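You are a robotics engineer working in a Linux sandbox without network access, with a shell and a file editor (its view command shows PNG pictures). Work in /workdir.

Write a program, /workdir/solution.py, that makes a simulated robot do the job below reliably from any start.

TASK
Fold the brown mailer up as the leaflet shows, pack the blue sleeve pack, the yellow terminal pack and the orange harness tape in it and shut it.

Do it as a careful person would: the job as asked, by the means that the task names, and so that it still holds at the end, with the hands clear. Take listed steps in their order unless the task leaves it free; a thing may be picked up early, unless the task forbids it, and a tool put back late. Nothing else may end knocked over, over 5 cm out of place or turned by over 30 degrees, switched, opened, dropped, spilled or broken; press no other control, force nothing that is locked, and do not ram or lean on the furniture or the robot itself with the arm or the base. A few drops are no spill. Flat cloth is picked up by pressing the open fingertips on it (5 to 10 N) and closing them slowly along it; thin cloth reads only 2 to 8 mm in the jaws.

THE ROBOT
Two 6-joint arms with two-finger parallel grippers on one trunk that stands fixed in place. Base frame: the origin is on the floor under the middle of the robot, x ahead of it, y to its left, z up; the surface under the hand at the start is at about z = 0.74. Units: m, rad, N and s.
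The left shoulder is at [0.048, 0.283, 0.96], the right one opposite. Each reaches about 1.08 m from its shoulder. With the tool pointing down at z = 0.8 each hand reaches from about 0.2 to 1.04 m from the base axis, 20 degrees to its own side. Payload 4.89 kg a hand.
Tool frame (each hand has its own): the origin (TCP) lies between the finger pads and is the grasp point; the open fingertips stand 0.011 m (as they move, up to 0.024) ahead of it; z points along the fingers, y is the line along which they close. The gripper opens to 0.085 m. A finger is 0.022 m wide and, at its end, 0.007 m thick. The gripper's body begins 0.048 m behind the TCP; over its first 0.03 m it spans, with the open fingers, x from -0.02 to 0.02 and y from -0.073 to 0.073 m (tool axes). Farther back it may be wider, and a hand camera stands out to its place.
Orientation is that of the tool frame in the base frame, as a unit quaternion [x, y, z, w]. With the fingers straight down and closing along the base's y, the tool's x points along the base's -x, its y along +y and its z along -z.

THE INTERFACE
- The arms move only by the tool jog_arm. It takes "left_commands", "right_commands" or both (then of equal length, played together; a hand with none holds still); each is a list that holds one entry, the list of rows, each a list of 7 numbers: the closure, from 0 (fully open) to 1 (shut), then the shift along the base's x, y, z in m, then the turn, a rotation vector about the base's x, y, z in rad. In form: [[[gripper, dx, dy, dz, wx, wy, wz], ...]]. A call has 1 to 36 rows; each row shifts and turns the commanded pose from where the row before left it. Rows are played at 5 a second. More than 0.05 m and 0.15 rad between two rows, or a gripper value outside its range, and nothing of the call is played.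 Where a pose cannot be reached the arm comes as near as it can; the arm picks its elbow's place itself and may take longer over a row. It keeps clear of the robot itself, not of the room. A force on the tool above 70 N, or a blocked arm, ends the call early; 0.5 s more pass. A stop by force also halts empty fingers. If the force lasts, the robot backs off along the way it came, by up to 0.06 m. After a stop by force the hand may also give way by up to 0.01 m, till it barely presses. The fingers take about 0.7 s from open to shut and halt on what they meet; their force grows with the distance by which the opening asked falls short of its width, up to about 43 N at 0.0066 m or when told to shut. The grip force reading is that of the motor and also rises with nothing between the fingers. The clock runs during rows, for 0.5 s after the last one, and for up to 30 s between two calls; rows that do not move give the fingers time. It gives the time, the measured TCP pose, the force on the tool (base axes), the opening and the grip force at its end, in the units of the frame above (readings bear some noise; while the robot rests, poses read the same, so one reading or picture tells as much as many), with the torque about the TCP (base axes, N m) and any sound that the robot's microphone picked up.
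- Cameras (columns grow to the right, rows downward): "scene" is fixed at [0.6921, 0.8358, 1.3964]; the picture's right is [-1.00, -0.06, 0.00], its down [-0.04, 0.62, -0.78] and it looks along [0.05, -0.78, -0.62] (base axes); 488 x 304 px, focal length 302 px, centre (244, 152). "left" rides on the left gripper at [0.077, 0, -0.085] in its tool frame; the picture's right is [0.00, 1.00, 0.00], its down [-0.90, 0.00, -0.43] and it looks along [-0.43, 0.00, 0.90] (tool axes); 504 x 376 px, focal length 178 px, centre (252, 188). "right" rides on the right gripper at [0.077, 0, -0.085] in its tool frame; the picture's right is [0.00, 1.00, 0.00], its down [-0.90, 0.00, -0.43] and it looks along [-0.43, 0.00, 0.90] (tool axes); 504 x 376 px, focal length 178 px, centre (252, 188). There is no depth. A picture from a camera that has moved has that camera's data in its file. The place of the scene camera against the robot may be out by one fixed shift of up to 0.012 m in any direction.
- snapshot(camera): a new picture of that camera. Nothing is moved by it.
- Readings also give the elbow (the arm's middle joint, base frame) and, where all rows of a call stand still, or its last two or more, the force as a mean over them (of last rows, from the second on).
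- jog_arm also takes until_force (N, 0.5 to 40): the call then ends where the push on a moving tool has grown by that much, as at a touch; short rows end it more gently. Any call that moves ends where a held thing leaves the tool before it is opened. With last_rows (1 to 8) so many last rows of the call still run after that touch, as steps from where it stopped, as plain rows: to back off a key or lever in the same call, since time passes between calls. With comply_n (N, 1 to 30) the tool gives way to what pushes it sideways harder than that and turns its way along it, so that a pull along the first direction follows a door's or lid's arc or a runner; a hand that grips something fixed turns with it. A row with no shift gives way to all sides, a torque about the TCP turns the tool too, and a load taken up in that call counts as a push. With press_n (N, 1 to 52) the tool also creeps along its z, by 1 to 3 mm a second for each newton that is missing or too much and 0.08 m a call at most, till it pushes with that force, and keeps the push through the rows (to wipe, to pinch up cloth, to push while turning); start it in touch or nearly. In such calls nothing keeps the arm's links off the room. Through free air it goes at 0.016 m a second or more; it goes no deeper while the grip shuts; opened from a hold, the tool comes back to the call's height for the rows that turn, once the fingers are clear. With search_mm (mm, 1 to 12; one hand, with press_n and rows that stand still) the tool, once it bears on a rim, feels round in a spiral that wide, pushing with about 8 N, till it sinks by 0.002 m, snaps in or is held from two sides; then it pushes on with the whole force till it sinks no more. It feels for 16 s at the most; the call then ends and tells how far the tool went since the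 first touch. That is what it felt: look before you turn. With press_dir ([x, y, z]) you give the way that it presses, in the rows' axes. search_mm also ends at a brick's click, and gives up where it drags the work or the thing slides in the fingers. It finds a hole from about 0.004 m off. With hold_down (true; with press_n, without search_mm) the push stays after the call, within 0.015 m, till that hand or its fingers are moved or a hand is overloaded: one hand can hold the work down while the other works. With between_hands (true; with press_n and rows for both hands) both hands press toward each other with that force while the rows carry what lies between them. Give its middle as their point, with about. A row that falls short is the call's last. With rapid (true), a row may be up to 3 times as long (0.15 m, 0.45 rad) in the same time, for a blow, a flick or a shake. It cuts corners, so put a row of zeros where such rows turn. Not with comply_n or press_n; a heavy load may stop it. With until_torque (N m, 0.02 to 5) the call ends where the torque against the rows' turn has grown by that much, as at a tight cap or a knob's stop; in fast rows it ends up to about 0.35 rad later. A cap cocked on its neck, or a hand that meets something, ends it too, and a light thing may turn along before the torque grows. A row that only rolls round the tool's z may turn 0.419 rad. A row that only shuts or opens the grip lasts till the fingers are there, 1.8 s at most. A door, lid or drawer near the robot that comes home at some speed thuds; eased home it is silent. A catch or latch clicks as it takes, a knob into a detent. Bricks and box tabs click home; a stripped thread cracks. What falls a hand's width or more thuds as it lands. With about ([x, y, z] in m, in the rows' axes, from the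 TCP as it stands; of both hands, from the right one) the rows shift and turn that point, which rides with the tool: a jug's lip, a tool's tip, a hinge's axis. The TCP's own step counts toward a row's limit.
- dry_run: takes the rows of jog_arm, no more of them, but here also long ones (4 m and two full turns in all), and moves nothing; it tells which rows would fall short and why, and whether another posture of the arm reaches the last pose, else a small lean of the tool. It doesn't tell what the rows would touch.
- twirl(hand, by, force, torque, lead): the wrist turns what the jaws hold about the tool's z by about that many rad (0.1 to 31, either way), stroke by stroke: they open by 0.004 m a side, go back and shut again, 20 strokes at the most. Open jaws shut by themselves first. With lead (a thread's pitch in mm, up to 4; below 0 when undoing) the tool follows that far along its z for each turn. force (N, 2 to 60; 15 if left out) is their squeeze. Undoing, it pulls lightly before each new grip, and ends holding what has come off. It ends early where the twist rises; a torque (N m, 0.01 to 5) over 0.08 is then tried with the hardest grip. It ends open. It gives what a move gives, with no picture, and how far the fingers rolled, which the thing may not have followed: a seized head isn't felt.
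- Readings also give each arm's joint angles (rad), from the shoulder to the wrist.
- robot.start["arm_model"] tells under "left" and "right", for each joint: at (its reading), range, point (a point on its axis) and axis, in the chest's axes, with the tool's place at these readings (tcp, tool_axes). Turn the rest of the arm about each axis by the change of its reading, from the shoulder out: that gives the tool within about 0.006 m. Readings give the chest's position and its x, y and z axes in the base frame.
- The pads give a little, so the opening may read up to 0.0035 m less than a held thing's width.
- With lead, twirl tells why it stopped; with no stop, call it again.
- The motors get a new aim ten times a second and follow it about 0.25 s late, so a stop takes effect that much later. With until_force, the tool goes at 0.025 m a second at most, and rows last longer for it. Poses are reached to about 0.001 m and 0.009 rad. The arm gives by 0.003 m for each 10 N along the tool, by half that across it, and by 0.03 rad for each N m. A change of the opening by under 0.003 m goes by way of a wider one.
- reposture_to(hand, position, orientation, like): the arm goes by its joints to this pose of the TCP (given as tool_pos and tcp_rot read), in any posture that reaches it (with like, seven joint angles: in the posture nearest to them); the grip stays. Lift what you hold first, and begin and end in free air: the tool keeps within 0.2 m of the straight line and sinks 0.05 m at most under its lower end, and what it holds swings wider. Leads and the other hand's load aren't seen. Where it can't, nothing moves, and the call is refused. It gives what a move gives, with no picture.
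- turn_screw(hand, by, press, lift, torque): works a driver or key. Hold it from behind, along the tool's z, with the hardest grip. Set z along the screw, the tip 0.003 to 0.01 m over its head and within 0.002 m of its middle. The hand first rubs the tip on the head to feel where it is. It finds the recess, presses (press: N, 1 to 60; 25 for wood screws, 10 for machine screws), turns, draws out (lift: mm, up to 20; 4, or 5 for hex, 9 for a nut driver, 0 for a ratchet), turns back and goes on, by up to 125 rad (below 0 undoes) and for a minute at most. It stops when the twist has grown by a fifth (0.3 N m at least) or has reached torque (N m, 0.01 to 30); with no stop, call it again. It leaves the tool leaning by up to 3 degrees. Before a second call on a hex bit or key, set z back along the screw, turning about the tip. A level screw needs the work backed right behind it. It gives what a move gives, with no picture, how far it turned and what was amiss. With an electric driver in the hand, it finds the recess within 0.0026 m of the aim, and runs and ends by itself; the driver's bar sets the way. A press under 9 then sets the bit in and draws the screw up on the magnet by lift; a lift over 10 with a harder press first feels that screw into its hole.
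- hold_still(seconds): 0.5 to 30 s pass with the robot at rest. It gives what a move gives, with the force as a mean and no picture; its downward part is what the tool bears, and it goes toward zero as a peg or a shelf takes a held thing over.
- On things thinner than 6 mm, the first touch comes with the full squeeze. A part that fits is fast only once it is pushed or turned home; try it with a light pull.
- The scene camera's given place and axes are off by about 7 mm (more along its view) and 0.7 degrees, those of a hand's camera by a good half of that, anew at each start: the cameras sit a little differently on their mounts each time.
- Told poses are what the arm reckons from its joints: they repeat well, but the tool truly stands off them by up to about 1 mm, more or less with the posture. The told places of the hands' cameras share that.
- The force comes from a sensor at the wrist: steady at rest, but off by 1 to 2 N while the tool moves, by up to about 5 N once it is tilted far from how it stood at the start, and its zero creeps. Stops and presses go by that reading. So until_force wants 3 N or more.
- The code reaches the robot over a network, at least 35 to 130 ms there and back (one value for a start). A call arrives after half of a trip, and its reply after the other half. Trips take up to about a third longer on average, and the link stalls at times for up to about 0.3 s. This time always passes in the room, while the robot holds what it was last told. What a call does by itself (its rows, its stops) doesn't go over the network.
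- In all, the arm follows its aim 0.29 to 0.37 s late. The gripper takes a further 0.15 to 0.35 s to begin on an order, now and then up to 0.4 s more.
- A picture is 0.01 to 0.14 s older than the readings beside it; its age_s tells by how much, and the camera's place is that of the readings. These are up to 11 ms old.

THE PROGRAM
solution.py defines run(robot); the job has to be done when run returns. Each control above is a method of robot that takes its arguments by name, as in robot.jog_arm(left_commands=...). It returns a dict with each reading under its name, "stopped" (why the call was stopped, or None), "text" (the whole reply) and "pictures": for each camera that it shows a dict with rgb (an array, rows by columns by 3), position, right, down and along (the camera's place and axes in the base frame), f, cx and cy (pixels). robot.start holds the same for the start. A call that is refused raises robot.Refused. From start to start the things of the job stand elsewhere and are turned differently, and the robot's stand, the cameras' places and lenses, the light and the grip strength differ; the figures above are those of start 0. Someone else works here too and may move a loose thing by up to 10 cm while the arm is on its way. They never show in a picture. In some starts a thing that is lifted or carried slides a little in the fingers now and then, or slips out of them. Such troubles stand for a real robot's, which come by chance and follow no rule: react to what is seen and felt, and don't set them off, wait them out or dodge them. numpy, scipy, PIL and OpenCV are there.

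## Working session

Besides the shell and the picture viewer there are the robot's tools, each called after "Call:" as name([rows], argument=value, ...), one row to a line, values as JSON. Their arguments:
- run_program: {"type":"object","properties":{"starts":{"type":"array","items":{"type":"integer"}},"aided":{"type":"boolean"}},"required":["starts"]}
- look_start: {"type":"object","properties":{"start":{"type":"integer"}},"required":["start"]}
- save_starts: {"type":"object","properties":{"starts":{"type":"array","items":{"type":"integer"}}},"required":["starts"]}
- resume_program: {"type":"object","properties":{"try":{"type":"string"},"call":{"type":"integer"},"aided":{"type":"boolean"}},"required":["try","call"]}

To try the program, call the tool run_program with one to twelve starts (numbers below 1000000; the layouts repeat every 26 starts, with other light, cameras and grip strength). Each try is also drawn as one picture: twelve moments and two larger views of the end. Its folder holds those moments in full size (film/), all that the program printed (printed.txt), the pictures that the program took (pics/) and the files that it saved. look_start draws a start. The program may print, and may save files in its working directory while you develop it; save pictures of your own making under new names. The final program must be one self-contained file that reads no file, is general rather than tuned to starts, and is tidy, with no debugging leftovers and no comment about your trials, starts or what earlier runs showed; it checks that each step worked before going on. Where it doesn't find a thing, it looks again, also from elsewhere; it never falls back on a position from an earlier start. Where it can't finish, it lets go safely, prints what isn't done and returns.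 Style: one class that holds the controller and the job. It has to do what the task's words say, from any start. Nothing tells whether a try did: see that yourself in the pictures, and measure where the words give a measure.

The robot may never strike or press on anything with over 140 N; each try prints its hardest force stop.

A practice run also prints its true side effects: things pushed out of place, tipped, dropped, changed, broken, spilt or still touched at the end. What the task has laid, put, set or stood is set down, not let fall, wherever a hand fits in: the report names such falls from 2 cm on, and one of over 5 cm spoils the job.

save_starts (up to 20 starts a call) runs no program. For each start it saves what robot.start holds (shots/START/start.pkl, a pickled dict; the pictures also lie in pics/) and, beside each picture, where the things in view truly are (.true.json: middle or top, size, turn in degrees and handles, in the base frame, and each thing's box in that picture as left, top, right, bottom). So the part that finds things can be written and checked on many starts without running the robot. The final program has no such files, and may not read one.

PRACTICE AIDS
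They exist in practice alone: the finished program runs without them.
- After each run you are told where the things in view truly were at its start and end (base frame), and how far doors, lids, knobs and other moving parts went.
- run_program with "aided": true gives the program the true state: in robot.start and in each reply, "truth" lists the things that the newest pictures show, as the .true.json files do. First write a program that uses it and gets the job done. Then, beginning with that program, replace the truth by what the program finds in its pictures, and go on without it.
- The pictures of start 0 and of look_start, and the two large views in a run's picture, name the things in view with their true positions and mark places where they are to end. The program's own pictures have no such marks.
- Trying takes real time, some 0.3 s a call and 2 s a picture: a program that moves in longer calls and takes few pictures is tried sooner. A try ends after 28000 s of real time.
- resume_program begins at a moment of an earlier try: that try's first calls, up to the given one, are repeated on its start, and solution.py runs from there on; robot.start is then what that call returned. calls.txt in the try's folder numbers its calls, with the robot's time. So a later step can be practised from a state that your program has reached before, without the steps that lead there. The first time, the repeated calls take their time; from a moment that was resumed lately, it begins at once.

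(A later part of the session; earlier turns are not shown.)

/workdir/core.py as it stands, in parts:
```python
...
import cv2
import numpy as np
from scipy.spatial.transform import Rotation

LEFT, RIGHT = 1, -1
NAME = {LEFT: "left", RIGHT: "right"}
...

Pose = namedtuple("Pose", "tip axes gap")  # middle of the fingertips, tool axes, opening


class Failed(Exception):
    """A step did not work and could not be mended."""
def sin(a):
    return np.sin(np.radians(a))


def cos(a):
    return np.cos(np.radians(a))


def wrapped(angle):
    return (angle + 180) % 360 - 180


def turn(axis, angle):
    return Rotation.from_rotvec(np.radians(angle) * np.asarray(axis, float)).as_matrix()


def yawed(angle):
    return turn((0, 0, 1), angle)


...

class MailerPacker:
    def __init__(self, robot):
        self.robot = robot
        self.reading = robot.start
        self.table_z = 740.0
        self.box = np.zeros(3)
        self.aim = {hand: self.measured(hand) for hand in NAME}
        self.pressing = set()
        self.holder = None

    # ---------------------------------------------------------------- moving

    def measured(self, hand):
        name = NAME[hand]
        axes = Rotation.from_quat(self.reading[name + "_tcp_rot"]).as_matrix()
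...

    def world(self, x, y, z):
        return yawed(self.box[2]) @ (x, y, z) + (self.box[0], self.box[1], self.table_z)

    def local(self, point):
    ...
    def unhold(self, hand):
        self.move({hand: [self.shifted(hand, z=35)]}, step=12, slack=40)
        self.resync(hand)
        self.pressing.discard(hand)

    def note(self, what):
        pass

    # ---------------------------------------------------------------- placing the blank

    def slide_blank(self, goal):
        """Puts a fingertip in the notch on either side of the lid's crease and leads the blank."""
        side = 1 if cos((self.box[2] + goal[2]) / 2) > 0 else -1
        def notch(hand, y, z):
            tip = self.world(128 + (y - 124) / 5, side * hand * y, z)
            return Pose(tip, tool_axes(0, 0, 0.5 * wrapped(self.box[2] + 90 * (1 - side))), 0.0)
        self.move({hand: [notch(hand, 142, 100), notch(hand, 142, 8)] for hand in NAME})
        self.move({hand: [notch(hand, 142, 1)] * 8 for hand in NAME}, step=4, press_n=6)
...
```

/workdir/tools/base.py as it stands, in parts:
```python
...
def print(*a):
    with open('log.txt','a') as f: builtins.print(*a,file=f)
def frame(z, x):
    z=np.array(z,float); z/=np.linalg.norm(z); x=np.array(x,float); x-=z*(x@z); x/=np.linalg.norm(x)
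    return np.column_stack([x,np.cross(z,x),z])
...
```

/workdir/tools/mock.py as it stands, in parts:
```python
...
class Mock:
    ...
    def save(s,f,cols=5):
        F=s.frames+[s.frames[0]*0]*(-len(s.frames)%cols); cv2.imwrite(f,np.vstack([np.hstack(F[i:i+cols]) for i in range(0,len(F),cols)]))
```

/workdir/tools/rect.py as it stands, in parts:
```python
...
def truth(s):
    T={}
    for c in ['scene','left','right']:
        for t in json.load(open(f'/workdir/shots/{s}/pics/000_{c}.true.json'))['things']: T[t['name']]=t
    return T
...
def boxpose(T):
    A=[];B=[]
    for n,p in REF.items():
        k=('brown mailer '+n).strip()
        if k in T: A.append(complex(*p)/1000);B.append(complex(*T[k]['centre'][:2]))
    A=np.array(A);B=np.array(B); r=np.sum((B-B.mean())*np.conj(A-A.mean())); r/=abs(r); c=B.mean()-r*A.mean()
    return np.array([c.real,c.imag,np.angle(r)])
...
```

```bash
cd /workdir; cp core.py core_v1.py; python3 - <<'E'
s=open('core.py').read()
s=s.replace('''import numpy as np
from scipy.spatial''','''import numpy as np
from scipy.ndimage import gaussian_filter1d
from scipy.optimize import least_squares
from scipy.spatial''')
s=s.replace('''Pose = namedtuple("Pose", "tip axes gap")  # middle of the fingertips, tool axes, opening
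''','''Pose = namedtuple("Pose", "tip axes gap")  # middle of the fingertips, tool axes, opening
View = namedtuple("View", "hand rgb place axes focal centre")  # a white-balanced picture
Thing = namedtuple("Thing", "name hues solids rim width")  # rim: how far in from its outline it is coloured
''')
s=s.replace('''class MailerPacker:
''','''def prism(outline, height):
    return np.array([(x, y, z) for x, y in outline for z in (0, height)], float)


def slab(front, back, half_width, height=3):
    return prism([(x, y) for x in (front, back) for y in (-half_width, half_width)], height)


def pair(*outline):
    """A panel on the mailer's left and its twin on the right."""
    return [prism(outline, 3) * (1, side, 1) for side in NAME]


STRIPS = [slab(-51.5, 51.5, 164.4), slab(-48.5, 48.5, 171.2), *pair((-48.5, 171.2), (48.5, 171.2), (45, 240), (-45, 240))]
EARS = pair((54.5, 90), (54.5, 135.5), (104, 135.5), (120, 110), (120, 90))
WINGS = pair((126, 82), (127, 92), (131, 103), (138, 114), (150, 127), (168, 141), (193, 141), (215, 82))
FRONT = [slab(-122, -51.5, 90), *(ear * (-1, 1, 1) for ear in EARS)]
BACK = [slab(51.5, 122.3, 90), *EARS, slab(122.3, 221.9, 82), *WINGS,
        *pair((221.9, 0), (221.9, 77), (268, 77), (280, 71), (286, 58), (286, 0))]

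BLANK = Thing("brown mailer", (26.5, 40), STRIPS + FRONT + BACK, 60, 3)
TRAY = BLANK._replace(solids=[slab(-53, 53, 91, 72), slab(-51.5, 51.5, 94.7, 73)])
YELLOW = Thing("yellow terminal pack", (42, 64), [slab(-40, 40, 25, 16)], 6, 50)
TAPE = Thing("orange harness tape", (6, 25.5), [prism([(27 * cos(a), 27 * sin(a)) for a in range(0, 360, 15)], 16)], 9, 54)
BLUE = Thing("blue sleeve pack", (210, 245), [slab(-50, 50, 26, 16)], 6, 52)
ITEMS = (YELLOW, TAPE, BLUE)  # as they are stacked, from the floor up


class MailerPacker:
''')
s=s.replace('''        self.holder = None

''','''        self.holder = None
        self.mount = {hand: np.zeros(6) for hand in NAME}
        self.sides = []
        self.places = {}

''',1)
s=s.replace('''    def world(self, x, y, z):
        return yawed(self.box[2]) @ (x, y, z) + (self.box[0], self.box[1], self.table_z)
''','''    def placed(self, points, place):
        """Points of a thing that lies on the table at a place (x, y, yaw), in the base frame."""
        return np.asarray(points) @ yawed(place[2]).T + (place[0], place[1], self.table_z)

    def world(self, x, y, z):
        return self.placed((x, y, z), self.box)
''')
s=s.replace('''    # ---------------------------------------------------------------- placing the blank
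''','''    # ---------------------------------------------------------------- seeing

    def look(self, hands=NAME):
        return [self.view(hand, self.robot.snapshot(camera=NAME[hand])["pictures"][NAME[hand]]) for hand in hands]

    @staticmethod
    def view(hand, picture):
        """Takes the brightest of the grey pixels, which show the table, for white."""
        rgb = cv2.GaussianBlur(np.asarray(picture["rgb"], np.float32), (0, 0), 0.6)
        pixels = rgb[::4, ::4].reshape(-1, 3)
        grey = pixels[np.ptp(pixels, axis=1) <= 0.22 * pixels.max(1)]
        white = np.median(grey[grey.sum(1) >= np.percentile(grey.sum(1), 80)], 0)
        axes = np.column_stack([picture[key] for key in ("right", "down", "along")])
        centre = np.array([picture["cx"], picture["cy"]]) - 0.5
        return View(hand, rgb / (white + 1) + 0.03, 1000 * np.array(picture["position"]), axes, picture["f"], centre)

    def camera(self, view):
        """Where a camera truly was: its told place, corrected for how it sits on its mount."""
        mount = self.mount[view.hand]
        return view.place + view.axes @ mount[:3], view.axes @ turn(mount[3:], 1)

    def project(self, view, points):
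        place, axes = self.camera(view)
        seen = (points - place) @ axes
        return view.centre + view.focal * seen[..., :2] / np.maximum(seen[..., 2:], 1)

    def cast(self, place, rays):
        """Where rays from a camera meet the table."""
        return place + rays * (self.table_z - place[2]) / np.minimum(rays[:, 2:], -1e-3)

    @staticmethod
    def colours(view, pixels):
        """Hue, saturation and brightness at a grid of pixels; beyond the picture all is black."""
        pixels = np.clip(pixels, -9, 9999).astype(np.float32)
        hue, saturation, value = cv2.split(cv2.cvtColor(cv2.remap(view.rgb, pixels, None, cv2.INTER_LINEAR), cv2.COLOR_RGB2HSV))
        return hue, saturation, value

    def tint(self, view, pixels, thing):
        """How strongly pixels show a thing's colour, and which are not hidden by a black gripper."""
        hue, saturation, value = self.colours(view, pixels)
        clear = value > 0.27
        return saturation * clear * np.clip(0.5 + np.minimum(hue - thing.hues[0], thing.hues[1] - hue) / 3, 0, 1), clear

    def search(self, views, thing):
        """Tries a thing's shape at every place and turn on a map of its colour; gives the best place."""
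        height, size = thing.solids[0][:, 2].max(), max(np.linalg.norm(solid, axis=1).max() for solid in thing.solids)
        cell = 5.0 if size > 100 else 2.5
        grid = np.stack(np.meshgrid(np.arange(350, 1250, cell), np.arange(-950, 950, cell), self.table_z + height, indexing="ij"), -1)[:, :, 0]
        votes, weights = 0.0, 1e-9
        for view in views:
            tint, clear = self.tint(view, self.project(view, grid), thing)
            weight = clear * (view.place[2] - self.table_z) / np.linalg.norm(grid - view.place, axis=2) ** 3
            votes, weights = votes + weight * np.clip(tint / 0.1 - 1, 0, 1), weights + weight
        half = int((size + 25) / cell)
        chart = np.pad(votes / weights, half).astype(np.float32)
        best = (-1.0, None)
        for yaw in range(-180, 180, 4) if size > 100 else range(-90, 90, 10):
            shape = np.zeros((2 * half + 1,) * 2, np.uint8)
            for solid in thing.solids:
                cv2.fillConvexPoly(shape, cv2.convexHull(np.int32(np.round((solid @ yawed(yaw).T)[:, 1::-1] / cell + half))), 1)
            inward, outward = (cell * cv2.distanceTransform(mask, cv2.DIST_L2, 3) for mask in (shape, 1 - shape))
            rim, around = (inward > 0) & (inward <= thing.rim), (outward > 9) & (outward <= 24)
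            scores = cv2.matchTemplate(chart, np.float32(rim / rim.sum() - around / around.sum()), cv2.TM_CCORR)
            if scores.max() > best[0]:
                best = (scores.max(), np.array([*grid[np.unravel_index(scores.argmax(), scores.shape)][:2], yaw]))
        return best[1]

    def silhouette(self, view, thing, place):
        """Points of a thing on its outline as a camera sees it, with the outward way on the table."""
        eye, _ = self.camera(view)
        points, normals, hulls = [], [], []
        for solid in thing.solids:
            shadow = self.cast(eye, self.placed(solid, place) - eye)
            order = cv2.convexHull(np.float32(shadow[:, :2]), returnPoints=False)[:, 0]
            ways = np.cross(shadow[np.roll(order, -1)] - shadow[order], (0, 0, 1))
            ways /= np.linalg.norm(ways, axis=1, keepdims=True)
            hulls.append((ways, np.sum(ways * shadow[order], 1)))
            for a, b, way in zip(solid[order], solid[np.roll(order, -1)], ways):
                count = int(np.linalg.norm(b - a) / 4)
                points += [a + (b - a) * (i + 0.5) / count for i in range(count)]
                normals += [way] * count
        points, normals = np.array(points), np.array(normals)
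        shadow, free = self.cast(eye, self.placed(points, place) - eye), np.ones(len(points), bool)
        for ways, limits in hulls:
            for margin in (1, 7):
                free &= ((shadow + margin * normals) @ ways.T > limits).any(1)
        return points[free], shadow[free], normals[free]

    def edges(self, view, thing, place, reach):
        """Pairs a thing's outline with the edges of its colour nearby; also counts the points in sight."""
        points, shadow, normals = self.silhouette(view, thing, place)
        pixels = self.project(view, shadow)
        across = (self.project(view, shadow + np.cross(normals, (0, 0, 1))) - pixels) @ ((0, -1), (1, 0))
        across /= np.linalg.norm(across, axis=1, keepdims=True)
        scale = np.sum((self.project(view, shadow + normals) - pixels) * across, 1)
        steps = np.arange(-30, 30.1, 0.5)
        tint, clear = self.tint(view, pixels[:, None] + steps[:, None] * across[:, None], thing)
        fall = -gaussian_filter1d(tint, 2, axis=1, order=1)
        likely = (np.roll(tint, 3, 1) > 0.16) & (np.roll(tint, -6, 1) < 0.1) & np.roll(clear, -6, 1) & np.roll(clear, -10, 1)
        likely &= (np.abs(steps) <= np.minimum(reach * scale[:, None] + 1.5, 24)) & (fall >= np.roll(fall, 1, 1)) & (fall > np.roll(fall, -1, 1))
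        hit = np.flatnonzero(likely.any(1))
        peak = (fall * likely)[hit].argmax(1)
        before, top, after = (fall[hit, peak + i] for i in (-1, 0, 1))
        found = pixels[hit] + (steps[peak] + 0.25 * (after - before) / (2 * top - before - after + 1e-9))[:, None] * across[hit]
        rays = np.column_stack([(found - view.centre) / view.focal, np.ones(len(hit))])
        return (view, points[hit], rays, normals[hit] * scale[hit, None]), clear[:, np.abs(steps) <= 5].all(1).sum()

    def fit(self, views, thing, guess, reaches=(12, 5, 2), calibrate=False):
        """Lays a thing's outline on its edges; gives its place and the share of the outline that fits."""
        def misses(values):
            if calibrate:
                self.mount = {LEFT: values[3:9], RIGHT: values[9:]}
            result = []
            for view, points, rays, normals in matches:
                eye, axes = self.camera(view)
                apart = self.cast(eye, rays @ axes.T) - self.cast(eye, self.placed(points, values) - eye)
                result.append(np.sum(apart * normals, 1))
            return np.concatenate(result)

        start = np.concatenate([guess, np.zeros(12 * calibrate)])
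        doubt = np.array([10, 10, 5] + [4, 4, 4, 0.4, 0.4, 0.4] * 2 * calibrate)
        values = start
        for reach in reaches:
            matches, in_sight = zip(*(self.edges(view, thing, values, reach) for view in views))
            values = least_squares(lambda v: np.concatenate([misses(v), (v - start) / doubt]), values,
                                   loss="soft_l1" if reach > 5 else "cauchy", f_scale=0.7, x_scale=doubt, max_nfev=25).x
        self.last_fit = (matches, misses(values))
        return values[:3], np.sum(np.abs(misses(values)) < 1.5) / max(sum(in_sight), 30)

    def table_side(self, views, origin, heading, span):
        """Finds where the bright table ends, going from origin toward heading; gives a place on that edge."""
        out, along = np.arange(0, 1000, 2.0), np.linspace(-span, span, 41)
        grid = np.stack(np.meshgrid(out, along, 0), -1)[:, :, 0]
        best = (-1.0, None)
        for yaw in heading + np.arange(-12, 12.1, 0.5):
            total = 0.0
            for view in views:
                _, saturation, value = self.colours(view, self.project(view, self.placed(grid, (*origin, yaw))))
                fall = -gaussian_filter1d(np.maximum(value * (1 - saturation), 0.3), 1.5, axis=1, order=1)
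                total = total + np.mean(np.clip(fall, 0, 0.05) * (np.roll(value, -5, 1) > 0.2) * (np.roll(saturation, 4, 1) < 0.1), 0)
            if total.max() > best[0]:
                best = (total.max(), np.array([*self.placed((out[total.argmax()], 0, 0), (*origin, yaw))[:2], yaw]))
        return best[1]

    # ---------------------------------------------------------------- placing the blank
''')
open('core.py','w').write(s)
E
cat > t7.py <<'E'
import sys,glob,time; sys.path.insert(0,'tools')
from rect import truth,boxpose
import pickle
exec(open('core.py').read())
np.set_printoptions(precision=1,suppress=True,linewidth=200)
class R: start=pickle.load(open('shots/0/start.pkl','rb'))
RES=[]
for d in sorted(glob.glob('runs/028*')):
    T=truth(int(d.split('start')[1])%26); b=boxpose(T)*[1000,1000,57.296]
    j=MailerPacker(R); V=[j.view(LEFT if 'left' in f else RIGHT,pickle.load(open(f,'rb'))[0]) for f in sorted(glob.glob(d+'/p*.pkl'))]
    t=time.time(); g=j.search(V[:2],BLANK); p,q=j.fit(V[:2],BLANK,g,(20,10,5)); print(d,g-b,p-b,'%.2f'%q,'%.1fs'%(time.time()-t))
    t=time.time(); p,q=j.fit(V[:6],BLANK,p,(14,8,4,2),True); print('  cal',p-b,'%.2f'%q,*[m*[1,1,1,10,10,10] for m in j.mount.values()],'rms %.2f'%np.median(abs(j.last_fit[1])),'%.1fs'%(time.time()-t))
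    m,e=j.last_fit; RES.append(np.c_[np.vstack([x[1] for x in m]),np.vstack([x[3] for x in m])@yawed(p[2]),e])
    print('  single',*[j.fit([v],BLANK,p+[4,-4,1])[0]-b for v in V[6:8]])
    t=time.time(); e=j.table_side(V[:2],(900,0),180,300); print('  edge',e,j.table_side(V[:2],(e[0]+150,0),90,130),j.table_side(V[:2],(e[0]+150,0),-90,130),'%.1fs'%(time.time()-t))
    for it in ITEMS:
        tr=np.array([*np.array(T[it.name]['centre'][:2])*1000,T[it.name]['yaw']]); df=lambda p:np.array([*(p-tr)[:2],wrapped(2*(p-tr)[2])/2 if it is not TAPE else 0])
        t=time.time(); g=j.search(V[:2],it); p,q=j.fit(V[:2],it,g); t=time.time()-t
        v=min(V[8:],key=lambda v:np.linalg.norm(j.cast(v.place,v.axes[:,2][None])[0,:2]-tr[:2])); g2=j.search([v],it); p2,q2=j.fit([v],it,g2)
        print('  ',it.name[:6],df(g),df(p),'%.2f'%q,'%.1fs'%t,'hover',df(g2),df(p2),'%.2f'%q2)
np.save('v/res.npy',np.vstack(RES))
E
python3 t7.py
```

```text
runs/028_start12 [ 0.1 -0.4  1.2] [-1.2  3.1  0.1] 0.92 0.4s
  cal [ 0.6  0.1 -0.1] 0.96 [-0.7 -0.3 -0.9 -4.5 -2.4 -0.8] [-0.6 -2.5  0.5 -1.3 -1.5  3.4] rms 0.24 0.7s
  single [-0.2  0.9 -0.1] [-0.2 -0.2 -0.1]
  edge [570.    2.9 179.5] [738.3 697.8  88.5] [ 704.4 -597.8  -91.5] 0.8s
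   yellow [-2.  0.  3.] [ 0.4 -2.8 -0.6] 0.81 0.2s hover [-2.  0.  3.] [-0.4 -0.6 -0. ] 1.00
   orange [-0.5 -1.   0. ] [ 0.2 -0.3  0. ] 1.00 0.2s hover [ 2.  -3.5  0. ] [ 1.2 -0.8  0. ] 1.00
   blue s [0.5 0.5 1. ] [ 2.5  2.6 -0.2] 0.83 0.2s hover [0.5 3.  1. ] [ 0.6  0.5 -0.1] 0.98
runs/028_start27 [ 1.  -9.3  0.3] [ 0.4 -4.4 -0.3] 0.71 0.4s
  cal [ 0.5  0.6 -0. ] 0.92 [-0.1 -1.8  8.  -1.1  3.4  2.1] [ 2.2 -1.1  0.2 -2.7  2.2 -2.4] rms 0.27 0.6s
  single [-0.5  1.2 -0. ] [-0.9 -0.6  0.1]
  edge [616.   0. 180.] [775.6 549.9  89. ] [ 753.  -745.9  -91. ] 0.7s
   yellow [-2.5  4.   9. ] [ 4.8 -3.  -4.3] 0.64 0.2s hover [-2.5 -1.  -1. ] [ 0.1 -1.7  0.6] 0.89
   orange [-0.5  3.   0. ] [ 1.2 -0.8  0. ] 1.00 0.2s hover [-3. -2.  0.] [-1.7 -1.8  0. ] 0.97
   blue s [-4.5 -0.5  2. ] [ 6.2  1.2 -1.8] 0.53 0.2s hover [0.5 4.5 2. ] [ 1.2  2.5 -0.6] 0.99
runs/028_start35 [-6.6 -4.2 -1.2] [-8.  -3.8  0.7] 0.48 0.4s
  cal [-0.8 -0.6  0.3] 0.91 [ 4.1  4.1  9.4  4.   1.7 -8.9] [ 1.1  2.7  6.4 -2.   0.1 -3. ] rms 0.39 0.8s
  single [-0.9 -0.2  0.3] [ 0.5 -1.2  0.4]
  edge [618.    2.5 179.5] [774.9 395.9  89. ] [ 762.2  -27.4 -102. ] 0.7s
   yellow [1. 3. 3.] [ 2.6 -4.7 -0.9] 0.71 0.2s hover [-1.5 -2.   3. ] [ 1.4 -0.6 -0.1] 1.00
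   orange [-4.   3.5  0. ] [ 2.9 -1.1  0. ] 1.00 0.2s hover [-1.5  3.5  0. ] [ 0.6 -1.5  0. ] 0.94
   blue s [-2.5 -1.   2. ] [ 1.4 -0.2  1.7] 0.80 0.2s hover [-2.5 -1.   2. ] [ 0.2 -2.2  0.7] 1.00
runs/028_start42 [-2.6  1.1  2.4] [-0.8 -1.5  0. ] 0.90 0.4s
  cal [ 0.2 -0.3 -0.1] 0.93 [ 0.5  0.3  3.1 -1.7  0.3  1.3] [ 2.2  1.  -2.5  0.8 -2.7  2.3] rms 0.30 0.5s
  single [ 0.6  0.8 -0.1] [-0.3 -0.6  0.1]
  edge [620.    2.4 179.5] [787.  649.8  88.5] [ 758.7 -647.9  -91. ] 0.6s
   yellow [-2.   1.5 -6. ] [ 1.7 -1.9 -0.9] 0.92 0.2s hover [ 0.5  1.5 -6. ] [-0.2 -0.9 -0.6] 1.00
   orange [-1.   2.5  0. ] [ 0.5 -1.2  0. ] 1.00 0.2s hover [-3.5 -2.5  0. ] [-0.1 -0.4  0. ] 1.00
   blue s [-1. -3. -5.] [3.7 1.6 0.1] 0.78 0.2s hover [-1.  -0.5 -5. ] [ 0.   2.  -0.5] 1.00
runs/028_start65 [-7.5  0.2 -1.2] [-8.  -0.6 -0.3] 0.60 0.4s
  cal [ 0.1  0.5 -0.1] 0.94 [ 3.3  0.6 -5.6 -1.3 -3.3 -1.7] [-2.9  2.6  6.4 -5.9  6.2 -0.9] rms 0.25 0.6s
  single [ 0.1  0.7 -0.1] [-0.3 -0.1  0. ]
  edge [572.   0. 180.] [732.4 597.9  89. ] [ 703.8 -695.8  -91.5] 0.7s
   yellow [-1.5  1.5  0. ] [ 1.1 -2.1 -1.4] 0.73 0.2s hover [-1.5 -1.   0. ] [-0.3 -1.9  0.2] 0.97
   orange [-0.5  2.5  0. ] [0.3 0.2 0. ] 0.91 0.2s hover [-0.5 -2.5  0. ] [ 0.5 -0.9  0. ] 0.97
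   blue s [ 0.   0.5 -2. ] [ 2.9  2.2 -0.2] 0.75 0.2s hover [ 0.  3. -2.] [ 0.7  0.2 -0.4] 1.00
runs/028_start8 [-1.   3.8 -1.5] [-4.3  4.   0.2] 0.48 0.4s
  cal [-0.5  0.2  0.2] 0.91 [-0.9 -4.6  3.7  1.1  2.8 -5.9] [-2.8  3.1  5.4 -0.9 -1.1 -1.6] rms 0.28 0.6s
  single [-0.8  1.   0.2] [-0.4 -1.5  0.2]
  edge [616.   0. 180.] [778.2 697.9  89. ] [ 755.6 -597.9  -91. ] 0.8s
   yellow [-1.   2.5 -2. ] [ 2.4 -2.1 -3.7] 0.65 0.2s hover [-1.  -2.5 -2. ] [ 0.3 -1.4 -0.1] 1.00
   orange [ 1.5 -0.5  0. ] [ 1.4 -1.5  0. ] 1.00 0.2s hover [-1. -3.  0.] [ 0.1 -2.   0. ] 1.00
   blue s [-4.  0.  5.] [ 0.7  3.8 -0.1] 0.69 0.2s hover [-1.5  2.5  5. ] [-0.2  1.1  0.5] 1.00
```

```bash
cd /workdir; python3 - <<'E'
import numpy as np
R=np.load('v/res.npy'); sc=np.linalg.norm(R[:,3:5],axis=1); e=R[:,6]/sc; ok=sc>0.45
K={}
for r,x in zip(R[ok],e[ok]): K.setdefault((int(round(r[0]/20)*20),int(round(abs(r[1])/20)*20)),[]).append(x)
print(' '.join(f'{k}:{np.median(v):.1f}' for k,v in sorted(K.items()) if len(v)>15))
E
```

```text
(-120, 20):-0.3 (-120, 40):-0.2 (-120, 60):-0.2 (-120, 80):-0.2 (-120, 100):-0.8 (-120, 120):0.1 (-100, 120):0.5 (-100, 140):0.9 (-80, 140):1.1 (-60, 140):0.8 (-60, 160):0.7 (-40, 160):-0.2 (-40, 180):-0.4 (-40, 200):-0.2 (-40, 220):0.0 (-40, 240):-0.3 (-20, 240):-0.4 (0, 240):2.3 (20, 240):-0.2 (40, 160):-0.1 (40, 180):-0.3 (40, 200):-0.0 (40, 220):0.1 (40, 240):-0.2 (60, 140):0.7 (60, 160):0.7 (80, 140):1.1 (100, 120):0.3 (100, 140):0.8 (120, 80):0.1 (120, 100):-0.7 (120, 120):-0.2 (140, 100):0.5 (140, 120):1.0 (160, 120):1.3 (160, 140):1.9 (180, 140):2.2 (200, 100):0.2 (200, 120):0.4 (200, 140):0.8 (220, 80):-0.2 (220, 100):0.0 (240, 80):-0.2 (260, 80):0.1 (280, 0):0.5 (280, 20):0.4 (280, 40):0.0 (280, 60):0.2 (280, 80):0.3
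```

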